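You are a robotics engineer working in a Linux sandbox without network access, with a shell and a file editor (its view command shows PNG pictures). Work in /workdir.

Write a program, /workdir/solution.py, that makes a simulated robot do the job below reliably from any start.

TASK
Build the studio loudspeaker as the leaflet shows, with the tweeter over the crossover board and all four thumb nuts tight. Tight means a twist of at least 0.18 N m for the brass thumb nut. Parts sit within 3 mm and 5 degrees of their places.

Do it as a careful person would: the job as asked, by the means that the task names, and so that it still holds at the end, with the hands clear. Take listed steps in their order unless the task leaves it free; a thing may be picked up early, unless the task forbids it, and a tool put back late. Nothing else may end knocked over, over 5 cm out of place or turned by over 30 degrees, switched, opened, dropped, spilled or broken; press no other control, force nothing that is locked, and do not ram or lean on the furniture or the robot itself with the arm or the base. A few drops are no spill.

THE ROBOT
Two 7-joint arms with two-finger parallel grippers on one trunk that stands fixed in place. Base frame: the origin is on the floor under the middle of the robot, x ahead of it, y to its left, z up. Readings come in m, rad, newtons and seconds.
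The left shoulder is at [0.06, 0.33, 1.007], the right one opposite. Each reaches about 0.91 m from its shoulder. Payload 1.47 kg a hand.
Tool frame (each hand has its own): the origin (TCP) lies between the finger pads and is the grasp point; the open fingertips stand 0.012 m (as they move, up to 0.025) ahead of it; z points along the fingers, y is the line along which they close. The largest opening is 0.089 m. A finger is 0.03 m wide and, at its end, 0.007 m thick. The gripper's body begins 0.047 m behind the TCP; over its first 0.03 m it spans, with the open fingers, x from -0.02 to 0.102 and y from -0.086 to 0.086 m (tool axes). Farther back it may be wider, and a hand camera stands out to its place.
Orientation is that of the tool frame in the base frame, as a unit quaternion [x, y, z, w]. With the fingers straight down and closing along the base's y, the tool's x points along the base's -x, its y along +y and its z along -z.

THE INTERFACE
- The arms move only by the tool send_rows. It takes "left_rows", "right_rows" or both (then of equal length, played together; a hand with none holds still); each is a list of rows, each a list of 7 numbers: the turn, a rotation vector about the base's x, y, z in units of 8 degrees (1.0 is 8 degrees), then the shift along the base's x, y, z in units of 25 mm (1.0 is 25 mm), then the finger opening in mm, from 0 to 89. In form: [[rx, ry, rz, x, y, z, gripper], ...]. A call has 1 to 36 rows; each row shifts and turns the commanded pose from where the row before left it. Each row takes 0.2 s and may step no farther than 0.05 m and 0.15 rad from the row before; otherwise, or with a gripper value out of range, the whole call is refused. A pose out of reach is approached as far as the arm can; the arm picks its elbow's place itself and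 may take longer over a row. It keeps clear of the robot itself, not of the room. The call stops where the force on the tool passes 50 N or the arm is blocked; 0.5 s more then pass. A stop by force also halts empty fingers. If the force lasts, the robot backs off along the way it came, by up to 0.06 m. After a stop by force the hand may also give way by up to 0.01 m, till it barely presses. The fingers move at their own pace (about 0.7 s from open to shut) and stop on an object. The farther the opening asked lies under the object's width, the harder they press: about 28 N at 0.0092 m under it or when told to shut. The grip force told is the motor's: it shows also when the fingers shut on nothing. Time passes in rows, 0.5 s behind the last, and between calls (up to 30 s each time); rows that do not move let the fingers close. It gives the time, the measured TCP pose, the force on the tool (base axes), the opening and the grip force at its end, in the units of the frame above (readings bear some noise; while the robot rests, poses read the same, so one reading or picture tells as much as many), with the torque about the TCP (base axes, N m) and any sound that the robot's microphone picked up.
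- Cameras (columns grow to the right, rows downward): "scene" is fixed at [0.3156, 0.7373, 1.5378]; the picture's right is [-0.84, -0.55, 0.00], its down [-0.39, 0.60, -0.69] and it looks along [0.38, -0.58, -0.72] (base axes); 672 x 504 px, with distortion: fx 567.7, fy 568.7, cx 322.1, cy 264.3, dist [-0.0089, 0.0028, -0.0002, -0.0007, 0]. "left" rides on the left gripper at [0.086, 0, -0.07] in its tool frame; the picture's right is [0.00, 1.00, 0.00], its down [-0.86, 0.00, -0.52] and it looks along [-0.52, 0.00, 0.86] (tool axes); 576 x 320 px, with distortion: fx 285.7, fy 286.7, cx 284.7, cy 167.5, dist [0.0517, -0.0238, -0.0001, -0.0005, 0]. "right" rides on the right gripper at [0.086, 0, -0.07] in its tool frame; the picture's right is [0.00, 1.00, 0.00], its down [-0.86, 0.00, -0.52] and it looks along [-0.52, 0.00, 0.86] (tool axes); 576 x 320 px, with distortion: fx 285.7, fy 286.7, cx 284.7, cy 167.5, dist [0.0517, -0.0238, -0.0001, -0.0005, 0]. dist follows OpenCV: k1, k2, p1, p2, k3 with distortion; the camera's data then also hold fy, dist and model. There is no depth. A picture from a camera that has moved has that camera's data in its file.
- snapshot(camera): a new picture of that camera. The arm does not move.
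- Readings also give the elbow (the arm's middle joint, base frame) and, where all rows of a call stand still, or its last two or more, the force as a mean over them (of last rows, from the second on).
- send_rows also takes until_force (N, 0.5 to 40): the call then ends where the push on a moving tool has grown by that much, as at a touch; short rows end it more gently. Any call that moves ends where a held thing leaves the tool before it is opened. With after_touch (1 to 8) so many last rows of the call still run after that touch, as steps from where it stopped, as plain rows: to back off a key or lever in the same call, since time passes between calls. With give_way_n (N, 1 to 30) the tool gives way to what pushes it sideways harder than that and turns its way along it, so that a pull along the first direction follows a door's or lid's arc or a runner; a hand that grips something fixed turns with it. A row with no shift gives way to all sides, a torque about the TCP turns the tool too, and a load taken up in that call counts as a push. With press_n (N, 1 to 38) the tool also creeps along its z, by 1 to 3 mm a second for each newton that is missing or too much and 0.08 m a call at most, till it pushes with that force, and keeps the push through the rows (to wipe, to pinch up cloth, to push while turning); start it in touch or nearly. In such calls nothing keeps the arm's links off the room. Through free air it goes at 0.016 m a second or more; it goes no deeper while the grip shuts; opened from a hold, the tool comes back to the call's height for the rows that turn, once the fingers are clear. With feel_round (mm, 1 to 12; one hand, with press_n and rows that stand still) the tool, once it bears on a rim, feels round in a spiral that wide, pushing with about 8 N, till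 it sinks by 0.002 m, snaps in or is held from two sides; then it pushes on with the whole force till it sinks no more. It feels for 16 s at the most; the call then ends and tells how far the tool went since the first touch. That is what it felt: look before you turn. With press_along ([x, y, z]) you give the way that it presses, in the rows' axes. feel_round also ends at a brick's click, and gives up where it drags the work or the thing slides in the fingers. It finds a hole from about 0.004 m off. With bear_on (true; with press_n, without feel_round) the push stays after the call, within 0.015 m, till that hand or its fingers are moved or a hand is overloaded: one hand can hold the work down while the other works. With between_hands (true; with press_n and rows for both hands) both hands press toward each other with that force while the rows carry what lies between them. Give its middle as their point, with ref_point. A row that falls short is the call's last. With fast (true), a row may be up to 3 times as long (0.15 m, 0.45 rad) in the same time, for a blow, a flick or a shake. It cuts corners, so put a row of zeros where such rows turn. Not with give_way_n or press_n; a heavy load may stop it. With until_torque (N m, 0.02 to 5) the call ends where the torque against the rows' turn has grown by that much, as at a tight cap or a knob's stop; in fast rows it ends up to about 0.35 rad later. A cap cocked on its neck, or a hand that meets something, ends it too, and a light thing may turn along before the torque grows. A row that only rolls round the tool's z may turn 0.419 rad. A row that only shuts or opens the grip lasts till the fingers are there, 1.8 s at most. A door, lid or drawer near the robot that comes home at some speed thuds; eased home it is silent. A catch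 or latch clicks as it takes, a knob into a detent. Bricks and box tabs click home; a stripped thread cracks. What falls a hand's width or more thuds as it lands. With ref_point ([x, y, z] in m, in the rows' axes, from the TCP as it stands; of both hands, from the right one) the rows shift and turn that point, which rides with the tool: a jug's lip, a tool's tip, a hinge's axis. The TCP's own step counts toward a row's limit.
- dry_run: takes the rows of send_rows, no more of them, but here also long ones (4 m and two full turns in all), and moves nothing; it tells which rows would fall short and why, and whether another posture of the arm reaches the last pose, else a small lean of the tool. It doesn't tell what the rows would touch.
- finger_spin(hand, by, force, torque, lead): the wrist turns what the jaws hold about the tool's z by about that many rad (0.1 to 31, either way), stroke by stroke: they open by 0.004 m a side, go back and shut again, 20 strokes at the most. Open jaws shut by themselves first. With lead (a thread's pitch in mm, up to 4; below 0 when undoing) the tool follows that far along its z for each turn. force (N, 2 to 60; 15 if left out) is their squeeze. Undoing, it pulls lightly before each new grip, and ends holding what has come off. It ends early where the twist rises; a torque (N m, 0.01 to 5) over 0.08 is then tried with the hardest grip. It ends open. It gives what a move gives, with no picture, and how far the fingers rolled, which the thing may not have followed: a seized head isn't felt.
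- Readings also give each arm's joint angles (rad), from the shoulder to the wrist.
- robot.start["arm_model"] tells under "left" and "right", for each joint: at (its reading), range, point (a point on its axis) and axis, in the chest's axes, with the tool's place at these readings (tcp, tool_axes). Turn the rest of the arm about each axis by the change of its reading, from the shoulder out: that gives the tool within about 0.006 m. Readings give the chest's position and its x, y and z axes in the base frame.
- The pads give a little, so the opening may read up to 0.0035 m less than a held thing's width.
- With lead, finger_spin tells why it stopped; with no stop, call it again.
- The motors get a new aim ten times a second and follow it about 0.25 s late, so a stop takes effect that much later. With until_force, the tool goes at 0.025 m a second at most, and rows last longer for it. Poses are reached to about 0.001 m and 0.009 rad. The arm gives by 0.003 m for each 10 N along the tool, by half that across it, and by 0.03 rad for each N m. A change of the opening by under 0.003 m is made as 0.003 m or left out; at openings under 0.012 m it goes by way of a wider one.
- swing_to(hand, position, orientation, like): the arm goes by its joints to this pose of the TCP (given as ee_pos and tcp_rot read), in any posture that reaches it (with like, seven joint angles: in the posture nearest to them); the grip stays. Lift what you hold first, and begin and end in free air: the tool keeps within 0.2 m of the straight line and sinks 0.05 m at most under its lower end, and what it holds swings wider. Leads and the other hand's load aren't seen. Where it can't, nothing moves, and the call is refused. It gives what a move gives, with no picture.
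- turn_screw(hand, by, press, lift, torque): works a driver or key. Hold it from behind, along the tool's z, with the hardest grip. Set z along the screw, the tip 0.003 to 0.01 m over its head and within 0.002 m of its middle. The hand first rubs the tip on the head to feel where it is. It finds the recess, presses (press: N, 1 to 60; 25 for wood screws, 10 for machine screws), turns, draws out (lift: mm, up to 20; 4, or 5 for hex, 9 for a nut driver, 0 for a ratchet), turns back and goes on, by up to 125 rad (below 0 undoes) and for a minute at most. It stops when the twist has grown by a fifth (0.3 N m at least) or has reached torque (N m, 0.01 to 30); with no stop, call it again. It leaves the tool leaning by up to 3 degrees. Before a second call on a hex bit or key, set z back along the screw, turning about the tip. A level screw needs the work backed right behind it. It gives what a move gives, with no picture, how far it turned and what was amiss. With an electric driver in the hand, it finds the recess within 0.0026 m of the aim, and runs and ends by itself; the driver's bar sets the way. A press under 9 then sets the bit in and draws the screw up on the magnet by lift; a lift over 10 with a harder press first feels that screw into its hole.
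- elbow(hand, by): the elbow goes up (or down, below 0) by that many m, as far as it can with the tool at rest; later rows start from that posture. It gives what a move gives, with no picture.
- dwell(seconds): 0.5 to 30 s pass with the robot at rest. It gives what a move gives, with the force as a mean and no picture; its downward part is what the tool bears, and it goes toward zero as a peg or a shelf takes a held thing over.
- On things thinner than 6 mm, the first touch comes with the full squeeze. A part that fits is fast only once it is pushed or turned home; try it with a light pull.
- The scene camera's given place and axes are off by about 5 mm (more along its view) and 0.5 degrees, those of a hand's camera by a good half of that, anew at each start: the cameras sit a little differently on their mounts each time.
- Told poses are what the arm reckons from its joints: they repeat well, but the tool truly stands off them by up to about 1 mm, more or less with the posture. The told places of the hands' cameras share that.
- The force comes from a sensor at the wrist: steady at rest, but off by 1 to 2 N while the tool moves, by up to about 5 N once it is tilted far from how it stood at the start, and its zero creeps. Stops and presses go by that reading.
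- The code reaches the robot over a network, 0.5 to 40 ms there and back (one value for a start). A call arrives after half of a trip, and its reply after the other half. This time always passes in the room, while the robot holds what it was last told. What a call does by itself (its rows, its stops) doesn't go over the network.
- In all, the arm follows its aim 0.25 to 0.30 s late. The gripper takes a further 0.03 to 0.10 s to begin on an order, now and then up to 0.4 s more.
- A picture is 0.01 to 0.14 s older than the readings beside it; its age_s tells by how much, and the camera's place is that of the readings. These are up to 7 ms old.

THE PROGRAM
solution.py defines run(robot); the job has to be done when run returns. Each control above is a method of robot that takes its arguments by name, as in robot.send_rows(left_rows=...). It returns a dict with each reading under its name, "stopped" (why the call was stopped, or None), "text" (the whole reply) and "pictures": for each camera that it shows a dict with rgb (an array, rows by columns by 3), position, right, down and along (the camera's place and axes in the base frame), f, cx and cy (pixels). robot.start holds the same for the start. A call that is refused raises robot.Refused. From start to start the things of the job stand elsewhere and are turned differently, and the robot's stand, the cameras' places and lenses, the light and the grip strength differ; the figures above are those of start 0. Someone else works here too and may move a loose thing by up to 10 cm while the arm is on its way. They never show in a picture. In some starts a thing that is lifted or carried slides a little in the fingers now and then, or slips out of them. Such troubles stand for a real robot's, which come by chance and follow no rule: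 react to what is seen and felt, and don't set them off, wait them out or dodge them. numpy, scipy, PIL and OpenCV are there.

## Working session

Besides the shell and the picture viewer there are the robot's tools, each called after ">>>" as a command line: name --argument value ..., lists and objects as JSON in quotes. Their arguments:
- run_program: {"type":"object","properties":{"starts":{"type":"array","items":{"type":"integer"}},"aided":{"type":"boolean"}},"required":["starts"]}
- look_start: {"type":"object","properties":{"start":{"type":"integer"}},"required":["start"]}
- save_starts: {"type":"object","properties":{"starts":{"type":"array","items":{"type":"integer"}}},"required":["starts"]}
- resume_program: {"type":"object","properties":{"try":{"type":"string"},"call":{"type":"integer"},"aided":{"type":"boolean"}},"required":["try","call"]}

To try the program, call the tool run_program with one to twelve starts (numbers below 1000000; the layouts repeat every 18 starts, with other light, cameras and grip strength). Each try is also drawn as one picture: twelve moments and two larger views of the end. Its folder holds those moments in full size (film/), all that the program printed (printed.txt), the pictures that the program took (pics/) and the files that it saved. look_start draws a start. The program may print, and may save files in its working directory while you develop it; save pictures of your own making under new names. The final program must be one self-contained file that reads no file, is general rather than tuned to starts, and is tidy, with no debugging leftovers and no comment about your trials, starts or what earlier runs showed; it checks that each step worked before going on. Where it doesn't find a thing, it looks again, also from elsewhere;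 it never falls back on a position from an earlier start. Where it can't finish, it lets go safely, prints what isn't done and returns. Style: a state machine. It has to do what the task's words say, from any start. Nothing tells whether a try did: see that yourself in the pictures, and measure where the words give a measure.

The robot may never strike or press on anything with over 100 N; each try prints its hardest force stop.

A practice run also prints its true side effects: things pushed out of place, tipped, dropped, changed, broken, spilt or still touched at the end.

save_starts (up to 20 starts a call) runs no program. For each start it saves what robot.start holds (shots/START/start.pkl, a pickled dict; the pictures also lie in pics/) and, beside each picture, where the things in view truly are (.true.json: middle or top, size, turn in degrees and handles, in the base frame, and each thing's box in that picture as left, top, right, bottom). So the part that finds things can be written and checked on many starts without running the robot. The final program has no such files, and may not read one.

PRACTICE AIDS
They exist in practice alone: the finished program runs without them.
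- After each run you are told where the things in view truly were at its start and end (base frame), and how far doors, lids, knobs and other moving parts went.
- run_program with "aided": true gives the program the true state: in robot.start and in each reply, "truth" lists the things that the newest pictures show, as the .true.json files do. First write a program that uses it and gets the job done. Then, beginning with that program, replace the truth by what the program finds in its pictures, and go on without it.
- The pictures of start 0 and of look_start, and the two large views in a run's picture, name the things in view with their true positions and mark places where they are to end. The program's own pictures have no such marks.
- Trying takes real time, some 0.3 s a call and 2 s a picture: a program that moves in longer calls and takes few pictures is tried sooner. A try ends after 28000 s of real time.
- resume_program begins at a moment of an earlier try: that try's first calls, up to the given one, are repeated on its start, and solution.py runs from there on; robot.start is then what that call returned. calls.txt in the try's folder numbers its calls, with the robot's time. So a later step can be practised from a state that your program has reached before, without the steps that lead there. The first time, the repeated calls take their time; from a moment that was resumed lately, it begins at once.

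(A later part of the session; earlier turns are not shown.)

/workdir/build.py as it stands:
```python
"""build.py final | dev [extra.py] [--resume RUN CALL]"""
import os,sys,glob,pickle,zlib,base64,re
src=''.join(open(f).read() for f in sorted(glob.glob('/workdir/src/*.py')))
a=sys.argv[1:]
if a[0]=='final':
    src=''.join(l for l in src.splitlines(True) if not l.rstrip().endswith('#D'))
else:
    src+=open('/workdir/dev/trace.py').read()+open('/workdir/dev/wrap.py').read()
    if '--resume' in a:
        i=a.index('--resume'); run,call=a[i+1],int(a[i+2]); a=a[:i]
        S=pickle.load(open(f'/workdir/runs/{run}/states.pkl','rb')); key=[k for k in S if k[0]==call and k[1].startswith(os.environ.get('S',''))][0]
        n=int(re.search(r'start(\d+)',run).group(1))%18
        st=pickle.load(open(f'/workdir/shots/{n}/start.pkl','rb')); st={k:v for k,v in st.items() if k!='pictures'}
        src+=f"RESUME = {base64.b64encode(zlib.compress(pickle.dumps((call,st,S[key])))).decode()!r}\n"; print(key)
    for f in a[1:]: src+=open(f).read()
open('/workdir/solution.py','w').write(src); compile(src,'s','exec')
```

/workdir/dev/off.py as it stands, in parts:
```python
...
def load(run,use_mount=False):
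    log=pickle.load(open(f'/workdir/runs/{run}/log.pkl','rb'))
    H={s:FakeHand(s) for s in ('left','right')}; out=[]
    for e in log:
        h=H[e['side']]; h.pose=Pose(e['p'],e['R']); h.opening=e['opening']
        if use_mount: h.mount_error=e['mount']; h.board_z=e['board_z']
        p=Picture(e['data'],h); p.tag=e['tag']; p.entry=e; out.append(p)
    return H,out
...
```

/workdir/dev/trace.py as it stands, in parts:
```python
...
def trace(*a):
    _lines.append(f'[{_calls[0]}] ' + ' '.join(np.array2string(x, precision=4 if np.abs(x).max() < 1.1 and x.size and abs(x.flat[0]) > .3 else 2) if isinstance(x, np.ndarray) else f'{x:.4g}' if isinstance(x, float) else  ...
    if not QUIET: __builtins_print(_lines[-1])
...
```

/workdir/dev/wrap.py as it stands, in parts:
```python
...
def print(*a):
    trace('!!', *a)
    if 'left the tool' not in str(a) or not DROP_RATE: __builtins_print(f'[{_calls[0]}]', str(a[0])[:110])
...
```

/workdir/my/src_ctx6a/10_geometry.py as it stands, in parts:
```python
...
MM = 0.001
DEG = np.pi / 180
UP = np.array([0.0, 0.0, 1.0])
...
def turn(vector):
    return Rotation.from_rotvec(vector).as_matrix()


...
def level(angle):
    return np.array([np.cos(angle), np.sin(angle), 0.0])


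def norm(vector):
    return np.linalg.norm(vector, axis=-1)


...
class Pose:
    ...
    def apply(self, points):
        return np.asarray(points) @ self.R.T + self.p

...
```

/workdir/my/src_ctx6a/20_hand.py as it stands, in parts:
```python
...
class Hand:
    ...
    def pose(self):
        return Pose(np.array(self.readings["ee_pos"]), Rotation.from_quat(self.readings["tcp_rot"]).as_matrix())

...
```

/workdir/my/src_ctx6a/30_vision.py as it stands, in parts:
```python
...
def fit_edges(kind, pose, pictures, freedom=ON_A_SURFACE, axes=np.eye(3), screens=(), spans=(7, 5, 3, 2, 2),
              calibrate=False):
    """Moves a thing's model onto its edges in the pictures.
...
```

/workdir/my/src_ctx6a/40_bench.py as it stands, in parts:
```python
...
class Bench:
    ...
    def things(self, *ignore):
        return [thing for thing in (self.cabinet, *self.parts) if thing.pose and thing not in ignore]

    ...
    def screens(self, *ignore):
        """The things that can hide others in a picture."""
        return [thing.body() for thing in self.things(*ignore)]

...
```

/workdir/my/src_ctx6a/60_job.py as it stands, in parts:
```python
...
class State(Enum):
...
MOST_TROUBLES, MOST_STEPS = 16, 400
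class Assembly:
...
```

```bash
cd /workdir && for r in 21 26 24; do echo "=== $r"; grep -E "FIT|RELAY|SLIDE |!!|drop|check|short by|sighting.*|missed|twisted" runs/023_start$r/trace.txt | grep -v "== FIT" | awk '!/sighting/ || ($1+0>0) || substr($1,2)+0>60' | cut -c1-190 | head -90; done
```

```text
=== 21
[32] FIT damping block (0.535,-0.027,t0) left h-11/8>h0/8 ease 11.3 to (0.717,0.064,t0)
[49]   short by 2.194 [-0.3  0.  -0.5] [-0.03 -0.3 ]
[59]   check 0.86 345 [-0.01 -0.52 -0.1 ] [-0.08  0.18  0.15]   ERR [ 0.9  0.4 -1.2] t0   ERR [ 0.9  0.4 -1.2] t0   ERR [ 0.9  0.4 -1.2] t0
[59] RELAY thumb nut (0.618,-0.110,t0) right h0/8>h15/8 ease 11.3 to (0.577,-0.220,t0)
[79] RELAY thumb nut (0.564,0.047,t0) right h60/0>h-0/0 ease 13.5 to (0.517,-0.280,t0)
[97] RELAY thumb nut (0.590,0.155,t0) left h30/0>h-0/0 ease 12.6 to (0.591,0.185,t0)
[107]   missed stopped in row 4 (left hand): the held thing left the tool; the commanded pose is now the measured one [0. 0. 0.] [0. 0. 0.]
[107] !! take: the left arm did not get where it was sent (stopped in row 4 (left hand): the held thing left the tool; the commanded pose is now the measured one)
[119]   drop thumb nut [0.5897 0.1546 0.7669] [113, 115, 117, 119] [([0.59, 0.154, 0.761], 0)]
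[119]   sighting thumb nut [0.5908 0.1541 0.7519] 0 1 0.78
[119] RELAY thumb nut (0.591,0.154,t0) left h15/0>h-0/0 ease 12.5 to (0.591,0.185,t0)
[130]   missed stopped in row 1 (left hand): the held thing left the tool; the commanded pose is now the measured one [0. 0. 0.] [0. 0. 0.]
[130] !! set_down: the left arm did not get where it was sent (stopped in row 1 (left hand): the held thing left the tool; the commanded pose is now the measured one)
[142]   drop thumb nut [0.5911 0.156  0.7669] [136, 138, 140, 142] [([0.589, 0.156, 0.761], 0)]
[142]   sighting thumb nut [0.5902 0.1559 0.7519] 0 1 0.73
[142] RELAY thumb nut (0.590,0.156,t0) left h30/0>h-0/0 ease 12.6 to (0.591,0.185,t0)
[161] SLIDE cabinet (0.718,0.020,t0) left h-90/0>h-90/0 ease 11.7 to (0.633,-0.004,t0)
[176] FIT crossover board (0.505,0.233,t0) left h9/0>h-75/0 ease 9.2 to (0.637,-0.053,t0)
[197]   short by -0.006264 [-0.3  0.1  0.2] [ 0.12 -0.19]
[207]   check 0.87 520 [ 0.21 -0.38  0.53] [-0.21 -0.18 -0.46]   ERR [ 1.  -0.4 -0.5] t0   ERR [ 1.  -0.4 -0.5] t0   ERR [ 1.  -0.4 -0.5] t0
[207] FIT baffle board (0.736,0.294,t0) left h14/8>h14/8 ease 11.3 to (0.638,-0.002,t0)
[207]   twisted [-0.55  0.26  1.12  2.43  0.43 -0.3   0.5 ]
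[228]   short by 0.601 [-0.6  0.4 -1.3] [-0.14 -0.6 ]
[238]   check 0.85 1391 [-0.02 -0.47  0.7 ] [0.14 0.17 0.09]   ERR [ 1.2  0.5 -0.5] t0   ERR [ 1.2  0.5 -0.5] t0   ERR [ 1.2  0.5 -0.5] t0
[238] FIT woofer (0.565,0.439,t0) left h15/0>h-30/0 ease 11.6 to (0.637,0.036,t0)
[256]   short by -0.1217 [ 0.  -0.3 -2.6] [ 0.4852 -0.6411]
[266]   check 1 396 [ 0.5153 -0.5601 -0.5073] [ 0.12 -0.01 -0.  ]   ERR [ 0.6 -0.4 -1.2] t0   ERR [ 0.6 -0.4 -1.2] t0   ERR [ 0.6 -0.4 -1.2] t0
[266] FIT tweeter (0.578,-0.364,t0) right h-0/0>h30/0 ease 12.8 to (0.660,-0.059,t0)
[283]   short by -0.112 [-0.3 -0.2  0.5] [ 0.4843 -0.3517]
[293]   check 0.99 207 [ 0.08 -0.45 -0.21] [ 0.658   0.6707 -0.    ]   ERR [ 0.6 -0.2  1. ] t0   ERR [ 0.6 -0.2  1. ] t0   ERR [ 0.6 -0.2  1. ] t0
[293] FIT bass port tube (0.522,0.142,t0) left h-15/0>h-30/0 ease 12.8 to (0.603,-0.059,t0)
[323]   short by -0.1821 [-0.1  0.   0.2] [-0.    0.18]
[333]   check 0.86 399 [ 0.3013  0.2861 -0.0145] [ 0.5047 -0.2393  0.    ]   ERR [ 1.6  0.1 -0.2] t0   ERR [ 1.6  0.1 -0.2] t0   ERR [ 1.6  0.1 -0.2] t0
[333] FIT face plate (0.735,-0.255,t0) right h14/0>h14/0 ease 12.5 to (0.637,-0.003,t0)
[353]   short by 13.33 [0.3 0.3 0.5] [ 0.3715 -0.11  ]
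[363]   check 0.91 1176 [0.01 0.49 0.01] [ 0.08 -0.13  0.04]   ERR [ 0.1 -0.3  0.9] t0   ERR [ 0.1 -0.3  0.9] t0   ERR [ 0.1 -0.3  0.9] t0
[363] FIT thumb nut (0.605,0.261,t0) left h0/0>h-15/0 ease 12.9 to (0.692,0.093,t0)
[379]   short by 6.251 [ 0.2  0.  -0.2] [0.4939 0.5266]
[400] FIT thumb nut (0.576,-0.220,t0) right h15/0>h0/0 ease 12.8 to (0.693,-0.098,t0)
[418]   short by 6.191 [0.7 0.2 0.6] [0.04 0.22]
[438] FIT thumb nut (0.518,-0.281,t0) right h-0/0>h45/0 ease 12.9 to (0.579,0.093,t0)
[449]   missed stopped in row 8 (right hand): the held thing left the tool; the commanded pose is now the measured one [0. 0. 0.] [0. 0. 0.]
[449] !! fit: the right arm did not get where it was sent (stopped in row 8 (right hand): the held thing left the tool; the commanded pose is now the measured one)
[461]   drop thumb nut [ 0.5333 -0.186   0.7669] [455, 457, 459, 461] [([0.526, -0.231, 0.761], 0)]
[461]   sighting thumb nut [ 0.5257 -0.2307  0.7519] 0 1 0.84
[461] FIT thumb nut (0.526,-0.231,t0) right h15/0>h45/0 ease 12.9 to (0.579,0.093,t0)
[480]   short by 4.867 [0.4 0.1 0.7] [-0.08 -0.01]
[503] FIT thumb nut (0.592,0.184,t0) left h-30/0>h-30/0 ease 12.5 to (0.581,-0.099,t0)
[529]   short by 5.903 [-0.7  1.2  2.7] [0.26 0.44]
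=== 26
[37] RELAY bass port tube (0.591,0.042,t0) left h-75/0>h-0/0 ease 12.9 to (0.606,0.265,t0)
[56] RELAY thumb nut (0.526,0.014,t0) right h60/0>h45/0 ease 13.5 to (0.501,0.024,t0)
[75] SLIDE cabinet (0.717,0.069,t0) left h-90/0>h-90/0 ease 12.4 to (0.641,0.022,t0)
[90] RELAY thumb nut (0.854,0.044,t90) left h-1/36>h-60/36 ease 0.2 to (0.507,0.074,t90)
[109] FIT damping block (0.530,-0.247,t0) right h67/8>h-0/8 ease 10.6 to (0.645,0.068,t0)
[148]   short by 3.206 [ 0.1 -0.1 -0.2] [0.25 0.08]
[158]   check 0.71 418 [ 1.16  0.53 -0.15] [0.28 0.12 0.2 ]   ERR [-0.  -0.4  0.7] t0   ERR [-0.  -0.4  0.7] t0   ERR [-0.  -0.4  0.7] t0
[158] FIT crossover board (0.510,0.289,t0) left h4/0>h-75/0 ease 11.8 to (0.644,-0.028,t0)
[177]   short by -0.1525 [-0.3 -0.4 -0.2] [ 0.791  -0.3063]
[187]   check 0.91 511 [ 0.3513 -0.3085  0.2319] [-0.03 -0.21  0.11]   ERR [ 0.  -1.  -0.9] t0   ERR [ 0.  -1.  -0.9] t0   ERR [ 0.  -1.  -0.9] t0
[187] FIT baffle board (0.736,0.343,t0) left h14/0>h14/0 ease 11.8 to (0.645,0.023,t0)
[212]   short by 0.3196 [ 1.2 -0.7 -1.7] [-0.06 -0.35]
[222]   check 0.96 1383 [-0.4479 -0.3716  0.4437] [-0.03  0.04  0.08]   ERR [ 0.2 -1.  -1. ] t0   ERR [ 0.2 -1.  -1. ] t0   ERR [ 0.2 -1.  -1. ] t0
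[222] FIT woofer (0.566,0.408,t0) left h15/0>h-30/0 ease 11.6 to (0.645,0.061,t0)
[243]   short by -0.7765 [-0.1 -0.9 -2.3] [-0.02 -0.14]
[253]   check 0.99 398 [ 0.5361 -0.0588 -0.2289] [ 0.26 -0.04 -0.  ]   ERR [-0.  -1.2 -1.2] t0   ERR [-0.  -1.2 -1.2] t0   ERR [-0.  -1.2 -1.2] t0
[253] FIT tweeter (0.522,-0.051,t0) right h165/0>h30/0 ease 10.1 to (0.667,-0.033,t0)
[273]   short by -0.8034 [-0.5 -0.2  0. ] [0.01 0.47]
[283]   check 0.99 195 [ 0.28  0.33 -0.29] [-0.18 -0.21  0.  ]   ERR [ 0.1 -0.6  1.4] t0   ERR [ 0.1 -0.6  1.4] t0   ERR [ 0.1 -0.6  1.4] t0
[283] FIT bass port tube (0.606,0.264,t0) left h-0/0>h-30/0 ease 12.9 to (0.611,-0.032,t0)
[304]   short by 0.3076 [-0.2 -0.4  0.7] [0.5762 0.1389]
[314]   check 0.87 396 [0.5604 0.0852 0.0499] [0.21 0.01 0.  ]   ERR [-0.3 -0.9 -0.3] t0   ERR [-0.3 -0.9 -0.3] t0   ERR [-0.3 -0.9 -0.3] t0
[314] FIT face plate (0.735,-0.206,t0) right h14/8>h14/8 ease 11.6 to (0.644,0.023,t0)
[334]   short by 14.88 [0.  0.2 0.3] [-0.14  0.24]
[344]   check 0.93 1144 [ 0.7566 -0.2731 -0.0159] [ 0.03  0.02 -0.1 ]   ERR [ 0.1 -0.6  1.1] t0   ERR [ 0.1 -0.6  1.1] t0   ERR [ 0.1 -0.6  1.1] t0
[344] FIT thumb nut (0.615,-0.196,t0) right h15/0>h30/0 ease 12.6 to (0.700,-0.073,t0)
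[353]   missed stopped in row 4 (right hand): the held thing left the tool; the commanded pose is now the measured one [0. 0. 0.] [0. 0. 0.]
[353] !! take: the right arm did not get where it was sent (stopped in row 4 (right hand): the held thing left the tool; the commanded pose is now the measured one)
[365]   drop thumb nut [ 0.6138 -0.196   0.767 ] [359, 361, 363, 365] [([0.614, -0.194, 0.761], 0)]
[365]   sighting thumb nut [ 0.6139 -0.1946  0.752 ] 0 0.94 0.86
[365] FIT thumb nut (0.614,-0.195,t0) right h15/0>h30/0 ease 12.6 to (0.700,-0.073,t0)
[374]   missed stopped in row 4 (right hand): the held thing left the tool; the commanded pose is now the measured one [0. 0. 0.] [0. 0. 0.]
[374] !! take: the right arm did not get where it was sent (stopped in row 4 (right hand): the held thing left the tool; the commanded pose is now the measured one)
[386]   drop thumb nut [ 0.6137 -0.1946  0.767 ] [380, 382, 384, 386] [([0.614, -0.195, 0.761], 0)]
[386]   sighting thumb nut [ 0.6135 -0.1952  0.752 ] 0 1 0.89
[386] FIT thumb nut (0.613,-0.195,t0) right h15/0>h30/0 ease 12.6 to (0.700,-0.073,t0)
[402]   short by 5.738 [0.  0.8 0.5] [-0.3028  0.547 ]
[421] FIT thumb nut (0.503,0.142,t0) left h-75/0>h-15/0 ease 12.3 to (0.702,0.119,t0)
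[421]   twisted [-1.1   0.76  1.39  1.38 -0.74  1.58  0.2 ]
[461]   short by 13.42 [-0.7 -0.3  0. ] [0.13 0.33]
[462]   felt; short by 5.521 [ 0.1 -0.4  0.1] [-0.4735  0.8322]
[485] FIT thumb nut (0.501,0.025,t0) left h-60/0>h-15/0 ease 12.0 to (0.590,0.119,t0)
[505]   short by 7.181 [ 0.9 -0.9  0. ] [0.3734 0.2447]
[527] RELAY thumb nut (0.505,0.074,t90) right h120/32>h75/58 ease 0.8 to (0.517,-0.171,t0)
[546] FIT thumb nut (0.516,-0.173,t0) right h15/0>h30/0 ease 12.9 to (0.589,-0.074,t0)
[546]   twisted [-1.52  1.13  1.54  2.47 -0.41  0.44 -1.09]
[550]   sighting thumb nut [ 0.5159 -0.1725  0.77  ] 180 1 0.71
[550] RELAY thumb nut (0.516,-0.173,t180) right h75/58>h0/32 ease 1.9 to (0.529,-0.171,t90)
[568] RELAY thumb nut (0.530,-0.169,t90) left h5/58>h-150/32 ease 0.1 to (0.517,-0.171,t0)
[571]   sighting thumb nut [ 0.5169 -0.1825  0.7645] 90 0.91 0.69
[571] RELAY thumb nut (0.517,-0.183,t90) right h-1/0>h15/0 ease 13.5 to (0.520,-0.182,t90)
[574]   sighting thumb nut [ 0.5171 -0.1821  0.7645] 90 1 0.76
[574] RELAY thumb nut (0.517,-0.182,t90) right h-6/0>h15/0 ease 13.5 to (0.520,-0.182,t90)
[579]   sighting thumb nut [ 0.5068 -0.1729  0.7645] 90 0.94 0.58
[579] RELAY thumb nut (0.507,-0.173,t90) right h11/32>h75/58 ease 1.4 to (0.517,-0.171,t0)
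[585]   sighting thumb nut [ 0.5062 -0.1773  0.7645] 90 0.86 0.51
[585]   sighting thumb nut [ 0.5401 -0.1752  0.7645] 90 0.61 0.44
[585] RELAY thumb nut (0.506,-0.177,t90) right h-53/0>h15/0 ease 12.8 to (0.520,-0.227,t90)
[588]   sighting thumb nut [ 0.5282 -0.1615  0.7645] 90 0.99 0.67
[588] RELAY thumb nut (0.528,-0.162,t90) right h-119/32>h75/58 ease -1.7 to (0.517,-0.171,t0)
[590]   sighting thumb nut [ 0.5116 -0.1796  0.7645] 90 0.92 0.67
[590] RELAY thumb nut (0.512,-0.180,t90) right h-35/0>h15/0 ease 13.1 to (0.520,-0.182,t90)
[592]   sighting thumb nut [ 0.5287 -0.1618  0.7645] 90 1 0.62
[592] RELAY thumb nut (0.529,-0.162,t90) right h-41/0>h15/0 ease 13.0 to (0.514,-0.159,t90)
[594]   sighting thumb nut [ 0.5191 -0.1714  0.77  ] 180 1 0.64
[594] RELAY thumb nut (0.519,-0.171,t180) right h75/58>h0/32 ease 1.9 to (0.529,-0.171,t90)
[596]   sighting thumb nut [ 0.5293 -0.1699  0.7645] 90 0.93 0.93
[596] RELAY thumb nut (0.529,-0.170,t90) left h-1/58>h-150/32 ease 0.2 to (0.517,-0.171,t0)
[599]   sighting thumb nut [ 0.5187 -0.1829  0.7645] 90 0.92 0.67
[599] RELAY thumb nut (0.519,-0.183,t90) right h91/32>h75/58 ease -1.9 to (0.517,-0.171,t0)
[602]   sighting thumb nut [ 0.5297 -0.1712  0.7645] 90 0.91 0.84
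[602] RELAY thumb nut (0.530,-0.171,t90) left h-0/58>h-150/32 ease 0.2 to (0.517,-0.171,t0)
[605]   sighting thumb nut [ 0.519  -0.1828  0.7645] 90 0.9 0.71
[605] RELAY thumb nut (0.519,-0.183,t90) right h94/32>h75/58 ease 0.2 to (0.517,-0.171,t0)
[608]   sighting thumb nut [ 0.5116 -0.1715  0.7645] 90 0.93 0.73
[608] RELAY thumb nut (0.512,-0.172,t90) right h1/32>h75/58 ease 1.5 to (0.517,-0.171,t0)
[610]   sighting thumb nut [ 0.5294 -0.1694  0.7645] 90 0.88 0.84
[610] RELAY thumb nut (0.529,-0.169,t90) left h5/58>h-150/32 ease 0.1 to (0.517,-0.171,t0)
[616]   sighting thumb nut [ 0.5322 -0.1706  0.7645] 90 0.96 0.66
[616] RELAY thumb nut (0.532,-0.171,t90) left h-1/58>h-150/32 ease 0.2 to (0.517,-0.171,t0)
[635] FIT thumb nut (0.517,-0.172,t0) right h15/0>h30/0 ease 12.9 to (0.589,-0.074,t0)
[655]   short by 6.113 [ 0.3  0.  -0.2] [-0.15  0.8 ]
=== 24
[37] SLIDE cabinet (0.716,0.019,t0) left h-91/0>h-91/0 ease 11.7 to (0.633,-0.005,t0)
[52] RELAY thumb nut (0.866,0.047,t180) left h-30/40>h-15/40 ease 2.0 to (0.590,-0.205,t180)
[71] FIT damping block (0.602,-0.340,t0) right h67/0>h-0/0 ease 11.3 to (0.639,0.041,t0)
[87]   short by 2.751 [ 0.5  0.5 -0.6] [ 0.06 -0.07]
[97]   check 0.77 416 [ 0.9161 -0.0644  0.0656] [ 0.3594 -0.0147 -0.2345]   ERR [-0.1 -0.8  0.9] t0   ERR [-0.1 -0.8  0.9] t0   ERR [-0.1 -0.8  0.9] t0
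[97] FIT crossover board (0.573,0.240,t0) left h-25/0>h-75/0 ease 8.5 to (0.638,-0.055,t0)
[97]   twisted [ 0.49  0.5  -0.98  1.42  0.42  1.43 -0.49]
[119]   short by 0.1783 [-0.9  0.5  0.9] [ 1.15 -0.48]
[129]   check 0.82 502 [ 0.656  -0.3209 -0.0396] [-0.21 -0.33 -0.29]   ERR [ 0.9 -1.1 -0.5] t0   ERR [ 0.9 -1.1 -0.5] t0   ERR [ 0.9 -1.1 -0.5] t0
[129] FIT baffle board (0.736,0.294,t0) left h14/8>h14/8 ease 11.3 to (0.639,-0.003,t0)
[129]   twisted [-0.55  0.26  1.13  2.42  0.46 -0.3   0.48]
[149]   short by 0.6508 [-0.1  0.1 -1.1] [0.06 0.95]
[159]   check 0.92 1374 [ 0.29  0.58 -0.14] [ 0.09 -0.07  0.09]   ERR [ 0.2 -0.4  0. ] t0   ERR [ 0.2 -0.4  0. ] t0   ERR [ 0.2 -0.4  0. ] t0
[159] FIT woofer (0.546,0.447,t0) left h15/0>h-30/0 ease 11.6 to (0.639,0.035,t0)
[178]   short by -0.4474 [ 0.5  0.3 -2. ] [ 0.3234 -0.5944]
[188]   check 0.98 396 [ 0.01 -0.88 -0.59] [0.01 0.09 0.  ]   ERR [ 0.2 -1.2 -0.3] t0   ERR [ 0.2 -1.2 -0.3] t0   ERR [ 0.2 -1.2 -0.3] t0
[188] FIT tweeter (0.497,-0.349,t0) right h-0/0>h30/0 ease 12.9 to (0.662,-0.058,t0)
[210]   short by -0.0749 [0.9 0.2 0.2] [0.6367 0.5552]
[220]   check 0.98 206 [ 0.3174  0.5166 -0.4491] [0.6651 0.2726 0.    ]   ERR [ 0.2 -1.3  1. ] t0   ERR [ 0.2 -1.3  1. ] t0   ERR [ 0.2 -1.3  1. ] t0
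[220] FIT bass port tube (0.521,0.134,t0) left h0/0>h-30/0 ease 12.8 to (0.606,-0.059,t0)
[241]   short by -0.1502 [-0.7  0.9  5. ] [ 0.18 -0.25]
[251]   check 0.79 398 [ 0.7874  0.0269 -0.4797] [ 0.4141 -0.564   0.    ]   ERR [ 0.8 -0.8 -0. ] t0   ERR [ 0.8 -0.8 -0. ] t0   ERR [ 0.8 -0.8 -0. ] t0
[251] FIT face plate (0.735,-0.256,t0) right h14/0>h14/0 ease 12.6 to (0.639,-0.003,t0)
[264]   missed stopped in row 5 (right hand): the held thing left the tool; the commanded pose is now the measured one [0. 0. 0.] [0. 0. 0.]
[264] !! fit: the right arm did not get where it was sent (stopped in row 5 (right hand): the held thing left the tool; the commanded pose is now the measured one)
[276]   drop face plate [ 0.735  -0.2561  0.7677] [270, 272, 274, 276] [([0.734, -0.257, 0.772], 0)]
[276]   sighting face plate [ 0.734  -0.2575  0.7687] 0 0.98 0.9
[276]   sighting face plate [ 0.6938 -0.2182  0.7687] 0 0.78 0.26
[276]   sighting face plate [ 0.7329 -0.1813  0.7687] 0 0.76 0.42
[276] FIT face plate (0.734,-0.258,t0) right h14/0>h14/0 ease 12.6 to (0.639,-0.003,t0)
[297]   short by 13.14 [ 0.9 -0.3  0.7] [-0.06  0.15]
[307]   check 0.92 1157 [0.02 0.13 0.13] [ 0.11  0.24 -0.28]   ERR [-0.1 -0.9  1.2] t0   ERR [-0.1 -0.9  1.2] t0   ERR [-0.1 -0.9  1.2] t0
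[307] FIT thumb nut (0.489,-0.037,t0) left h-60/0>h-15/0 ease 12.8 to (0.695,0.093,t0)
[326]   short by 5.565 [0.2 0.5 0.8] [-0.29  0.21]
[345] FIT thumb nut (0.483,-0.250,t0) right h15/0>h-0/0 ease 12.8 to (0.695,-0.099,t0)
[370]   short by 5.65 [0.9 0.1 0. ] [-0.318   0.5935]
[390] FIT thumb nut (0.523,-0.126,t0) left h-135/0>h-30/0 ease 7.7 to (0.584,0.093,t0)
[404]   missed stopped in row 6 (left hand): the held thing left the tool; the commanded pose is now the measured one [0. 0. 0.] [0. 0. 0.]
[404] !! fit: the left arm did not get where it was sent (stopped in row 6 (left hand): the held thing left the tool; the commanded pose is now the measured one)
[417]   drop thumb nut [ 0.539  -0.0698  0.7677] [411, 413, 415, 417] [([0.549, -0.096, 0.761], 0)]
[417]   sighting thumb nut [ 0.5485 -0.0971  0.7527] 0 0.9 0.94
[417] RELAY thumb nut (0.549,-0.097,t0) left h0/40>h-45/40 ease 2.9 to (0.515,-0.250,t0)
[438] FIT thumb nut (0.515,-0.250,t0) right h15/0>h45/0 ease 12.9 to (0.584,0.093,t0)
[457]   short by 12.39 [ 0.6 -0.1  0.2] [-0.3459 -0.2631]
[458]   felt; short by 4.795 [1.5 0.9 0.5] [-0.9459 -0.5631]
[478] RELAY thumb nut (0.591,-0.205,t180) right h60/58>h-30/32 ease 1.9 to (0.601,-0.226,t90)
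[497] RELAY thumb nut (0.597,-0.228,t90) right h-28/58>h-30/32 ease 1.6 to (0.590,-0.220,t0)
[502]   sighting thumb nut [ 0.5914 -0.2215  0.7527] 0 0.97 0.58
[502] FIT thumb nut (0.591,-0.222,t0) right h15/0>h30/0 ease 12.9 to (0.583,-0.099,t0)
[505]   sighting thumb nut [ 0.5983 -0.2274  0.7652] 90 1 0.69
[505] RELAY thumb nut (0.598,-0.227,t90) right h-31/58>h-30/32 ease 1.6 to (0.590,-0.220,t0)
[507]   sighting thumb nut [ 0.5815 -0.2315  0.7652] 90 0.95 0.68
[507] RELAY thumb nut (0.581,-0.231,t90) right h-30/0>h15/0 ease 13.3 to (0.563,-0.262,t90)
[512]   sighting thumb nut [ 0.5982 -0.2275  0.7652] 90 0.91 0.54
[512] RELAY thumb nut (0.598,-0.228,t90) right h-33/58>h-30/32 ease 1.2 to (0.590,-0.220,t0)
[515]   sighting thumb nut [ 0.5819 -0.2313  0.7652] 90 0.95 0.66
[515] RELAY thumb nut (0.582,-0.231,t90) right h-30/0>h15/0 ease 13.3 to (0.563,-0.262,t90)
[517]   sighting thumb nut [ 0.5986 -0.2273  0.7652] 90 1 0.67
[517] RELAY thumb nut (0.599,-0.227,t90) right h-29/58>h-30/32 ease 1.6 to (0.590,-0.220,t0)
[522]   sighting thumb nut [ 0.5806 -0.216   0.7652] 90 0.97 0.6
[522] RELAY thumb nut (0.581,-0.216,t90) right h-32/32>h45/58 ease 1.6 to (0.590,-0.220,t0)
[525]   sighting thumb nut [ 0.5844 -0.2305  0.7652] 90 0.82 0.81
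[525] RELAY thumb nut (0.584,-0.231,t90) right h-25/0>h15/0 ease 13.4 to (0.563,-0.262,t90)
[530]   sighting thumb nut [ 0.5838 -0.2294  0.7652] 90 0.93 0.57
[530] RELAY thumb nut (0.584,-0.229,t90) right h-28/0>h15/0 ease 13.4 to (0.563,-0.262,t90)
[533]   sighting thumb nut [ 0.5911 -0.2233  0.7527] 0 1 0.65
[533] FIT thumb nut (0.591,-0.223,t0) right h15/0>h30/0 ease 12.9 to (0.583,-0.099,t0)
[535]   sighting thumb nut [ 0.5769 -0.2155  0.7652] 90 1 0.7
[535] RELAY thumb nut (0.577,-0.215,t90) right h-30/32>h45/58 ease 1.6 to (0.590,-0.220,t0)
[537]   sighting thumb nut [ 0.5975 -0.2295  0.7652] 90 0.78 0.76
[537] RELAY thumb nut (0.598,-0.229,t90) right h-39/58>h-30/32 ease 0.4 to (0.590,-0.220,t0)
[555] FIT thumb nut (0.591,-0.221,t0) right h15/0>h30/0 ease 12.9 to (0.583,-0.099,t0)
[575]   short by 7.312 [ 1.3 -0.2 -0.6] [-0.26 -0.16]
```

```bash
cd /workdir && python3 - <<'EOF'
import pickle
L=pickle.load(open('runs/023_start26/log.pkl','rb'))
for e in L:
    if e['tag'] in (579,594):
        for t in e['truth']:
            if 'nut' in t['name'] and t['tilt']>20: print(e['tag'],t)
EOF
cat dev/show.py; python3 dev/show.py 023_start26 3 1 550 571 579 594 596 602
```

```text
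579 {'name': 'brass thumb nut', 'centre': [0.521, -0.17, 0.764], 'size': [0.026, 0.025, 0.018], 'yaw': -91.0, 'tilt': 90, 'foot_top_z': [0.748, 0.781]}
594 {'name': 'brass thumb nut', 'centre': [0.521, -0.17, 0.764], 'size': [0.026, 0.025, 0.018], 'yaw': -91.0, 'tilt': 90, 'foot_top_z': [0.748, 0.781]}
"""show.py RUN cols scale tag... : pictures with fitted dots (tag may be a-b)"""
import sys,pickle,cv2,numpy as np
sys.path.insert(0,'/workdir/dev'); from mont import mont
L=pickle.load(open(f'/workdir/runs/{sys.argv[1]}/log.pkl','rb')); sc=float(sys.argv[3]); ims=[]
want=lambda t: any(int(x.split('-')[0])<=t<=int(x.split('-')[-1]) for x in sys.argv[4:])
for e in L:
    if not want(e['tag']): continue
    im=(255*(np.asarray(e['data']['rgb'])[:,:,::-1]/255)**0.75).astype(np.uint8); im=cv2.resize(im,None,fx=sc,fy=sc,interpolation=cv2.INTER_CUBIC)
    for d,c in zip(e['dots'],[(0,0,255),(0,255,255),(255,0,255),(255,255,0)]*3):
        for uv in d: cv2.circle(im,tuple(np.round(((uv+.5)*sc-.5)*16).astype(int)),10,c,-1,cv2.LINE_AA,4)
    cv2.putText(im,f"{e['tag']}{e['side'][0]}",(4,16),0,.55,(255,255,255),2); ims.append(im)
cv2.imwrite('/workdir/my/a.png',mont(ims,int(sys.argv[2]))); print(len(ims))
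6
```

View /workdir/my/a.png

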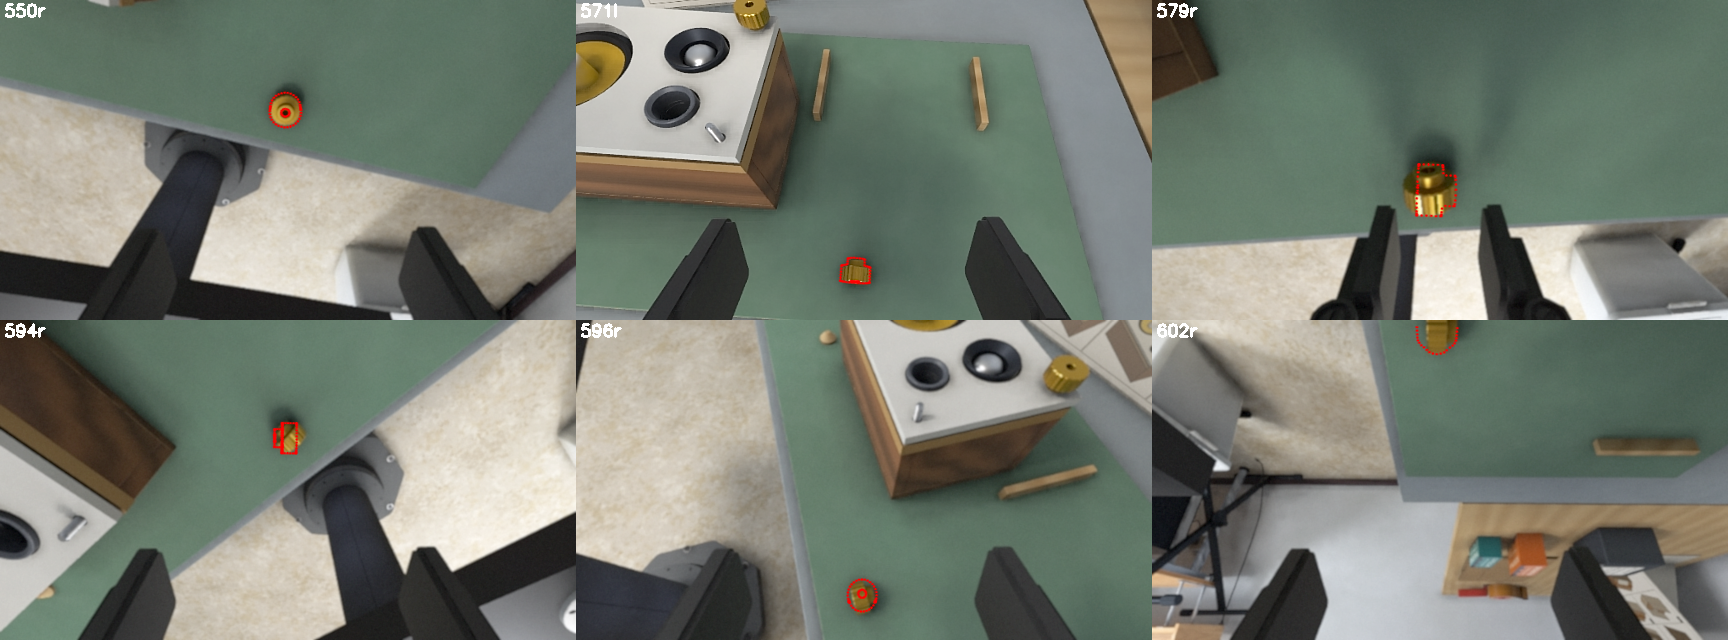

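```bash
cd /workdir && python3 - <<'EOF'
import pickle
L=pickle.load(open('runs/023_start26/log.pkl','rb'))
last=None
for e in L:
    for t in e['truth'] or []:
        if 'nut' in t['name'] and (t['tilt']>20 or e['tag']>620) and t['centre'][2]<.86:
            s=(t['centre'],t['yaw'],t['tilt'])
            if s!=last: print(e['tag'],s)
            last=s
EOF
awk -F'[][]' '$2>=88 && $2<=109 || $2>=527 && $2<=568' runs/023_start26/trace.txt | cut -c1-170 | head -60
```

```text
3 ([0.844, 0.045, 0.752], 86.0, 90)
102 ([0.502, 0.084, 0.78], 31.0, 90)
109 ([0.501, 0.083, 0.764], 31.0, 90)
539 ([0.517, -0.168, 0.785], 57.0, 179)
546 ([0.516, -0.172, 0.761], 57.0, 180)
561 ([0.52, -0.17, 0.78], -90.0, 90)
568 ([0.521, -0.17, 0.764], -91.0, 90)
628 ([0.519, -0.171, 0.776], 48.0, 0)
635 ([0.519, -0.17, 0.761], 48.0, 0)
[90]   look again 0.67 0.67 538 [ 0.22  2.33 -0.5 ] 0.04   ERR [ 0.1 -1.  -2. ] t0
[90] == CHOOSE
[90] RELAY thumb nut (0.854,0.044,t90) left h-1/36>h-60/36 ease 0.2 to (0.507,0.074,t90)
[90] == TAKE
[92]   look again 0.63 0.63 63 [-0.9751 -0.1156 -0.0322] 2.18   ERR [ 0.3 -1.1  0.4] t90
[95]   look again 0.58 0.56 126 [ 0.6562 -0.4256 -0.1182] 171.4   ERR [ 1.  -1.3  0.3] t90
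[98]   grip 0.0261 27.6 [ 0.4 -0.5  0.1] [-0.06  0.12 -0.63] [ 0.53  1.27 -0.3 ]
[99] == SET_DOWN
[99]   carry 14 39 78 96 96 96 102 90 43
[102]   load 0.37 46 [-0.7499  0.0935 -0.0958] [ 0.03 -0.   -0.04]
[102]   load 0.43 56 [-6.17  0.2   5.98] [-0.04 -7.17  0.07]   ERR [-0.5 -1.2 -0.6] t90
[104]   set down 0.0045 [ 0.1 -0.7 -0.4]
[109]   look again 0.59 0.59 63 [-2.12  0.47 -0.05] 89.14   ERR [-0.5 -0.9  0.4] t90
[109] == CHOOSE
[109] FIT damping block (0.530,-0.247,t0) right h67/8>h-0/8 ease 10.6 to (0.645,0.068,t0)
[109] == TAKE
[527]   work 0.98 343 [-0.16 -0.22 -0.35] 0.08   ERR [ 0.1 -1.8 -1.3] t0
[527]   nut 0.81 0.81 112 [-0.379   0.541   0.7556]   ERR [ 0.1 -1.  -1.5] t0   ERR [ 0.1 -1.  -1.5] t0
[527] == CHOOSE
[527] RELAY thumb nut (0.505,0.074,t90) right h120/32>h75/58 ease 0.8 to (0.517,-0.171,t0)
[527] == TAKE
[530]   look again 0.58 0.58 36 [ 2.78 -3.43  0.08] -0.34   ERR [ 2.3 -4.3  0.5] t90
[533]   look again 0.68 0.6 99 [ 0.69 -1.39  0.87] 0.23   ERR [ 2.9 -5.7  1.4] t90
[536]   grip 0.0261 28.1 [0.5 0.3 1.7] [ 0.16 -0.15 -0.95] [0.707 0.895 0.356]
[537] == SET_DOWN
[537]   carry 14 13 12 12 12 13 15
[539]   load 0.38 50 [-0.4042  0.6311 -0.0373] [0.01 0.02 0.01]
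[539]   load 0.72 50 [ 0.09 -0.13  3.78] [0.03 2.74 0.03]
[539]   SLID   ERR [-0.4  0.7 -8.5] t179
[541]   set down 0.0022 [ 0.1 -0.7  0.2]
[546]   look again 0.96 0.96 57 [-1.11 -2.36 -0.07] 0   ERR [-0.4 -1.   3.1] t180
[546] == CHOOSE
[546] FIT thumb nut (0.516,-0.173,t0) right h15/0>h30/0 ease 12.9 to (0.589,-0.074,t0)
[546] == TAKE
[546]   twisted [-1.52  1.13  1.54  2.47 -0.41  0.44 -1.09]
[550]   look again 0.4 0.4 55 [ 2.09  0.97 -0.05] 0   ERR [ 1.7 -0.1  3.1] t180
[550]   sighting thumb nut [ 0.5159 -0.1725  0.77  ] 180 1 0.71
[550] == CHOOSE
[550] RELAY thumb nut (0.516,-0.173,t180) right h75/58>h0/32 ease 1.9 to (0.529,-0.171,t90)
[550] == TAKE
[552]   look again 0.88 0.88 56 [ 0.08 -0.07  0.06] 0   ERR [ 0.  -0.6  0. ] t180
[555]   look again 0.72 0.67 113 [0.383  0.1143 0.0612] 0   ERR [ 0.4 -0.5  0.1] t180
[558]   grip 0.0261 27.7 [ 0.3 -0.2  0.3] [0.66 0.35 1.44] [-0.05  0.43  0.01]
[559] == SET_DOWN
[559]   carry 13 14 13 12 12 13 13
[561]   load 0.51 49 [-0.24  0.32 -0.01] [-0.01  0.04 -0.02]
[561]   load 0.8 51 [-0.5219  0.286   0.0554] [-0.04  5.03 -0.06]
[561]   SLID   ERR [-0.3 -0.4  0.8] t90
[563]   set down 0.0054 [-0.2 -0.5 -0.3]
[568]   look again 0.65 0.65 26 [0.79 1.38 0.07] 4.87   ERR [-0.4 -0.1  0.5] t90
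[568] == CHOOSE
[568] RELAY thumb nut (0.530,-0.169,t90) left h5/58>h-150/32 ease 0.1 to (0.517,-0.171,t0)
[568] == TAKE
```

```bash
cd /workdir && cat > dev/x_drop.py <<'EOF'
DROP_RATE = 0.6; MOST_TROUBLES = 40
def STOP(job): return job.state in (State.TIGHTEN,)
Assembly.run_down = lambda self: ([setattr(p, 'gap', 0.0) for p in self.bench.parts], State.CHOOSE)[1]
_around = Assembly.look_around
def _with_truth(self, thing, point):
    n = len(_pics); pics = []; _of = self.pictures_of
    self.pictures_of = lambda *a: (pics.extend(_of(*a)), pics)[1]
    try: _around(self, thing, point)
    finally: del self.pictures_of
    kind = thing.kind; mid = UP * kind.height / 2
    seen = {tuple(t['centre']): t for p in pics for t in p.entry['truth'] or [] if kind.name in t['name']}
    seen = [t for t in seen.values() if not any(o is not thing and o.kind is kind and norm(o.pose.apply(mid) - t['centre']) < .012 for o in self.bench.things())]
    if not seen: trace('  NO TRUTH'); return
    t = min(seen, key=lambda t: norm((t['centre'] - point)[:2]))
    if thing.pose and norm(thing.pose.apply(mid) - t['centre']) < .004 and abs(thing.pose.tilt / DEG - t['tilt']) < 8: return
    fits = []
    for a in (range(0, 360, 20) if 4 < t['tilt'] < 176 else [0]):
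        for yaw in ((t['yaw'] + 90, t['yaw'] - 90) if kind.symmetry else (0,)):
            R = turn(t['tilt'] * DEG * level(a * DEG)) @ turn(yaw * DEG * UP)
            fits.append(fit_edges(kind, Pose(t['centre'] - R @ mid, R), pics, [.5 * MM] * 3 + [.03, .03, .2], screens=self.bench.screens(thing)))
    f = max(fits, key=lambda f: f.quality); thing.pose = f.pose
    trace('  TRUTH USED', t['centre'], t['tilt'], round(f.quality, 2))
Assembly.look_around = _with_truth
EOF
python3 build.py dev dev/x_drop.py
```

```text
(no output)
```

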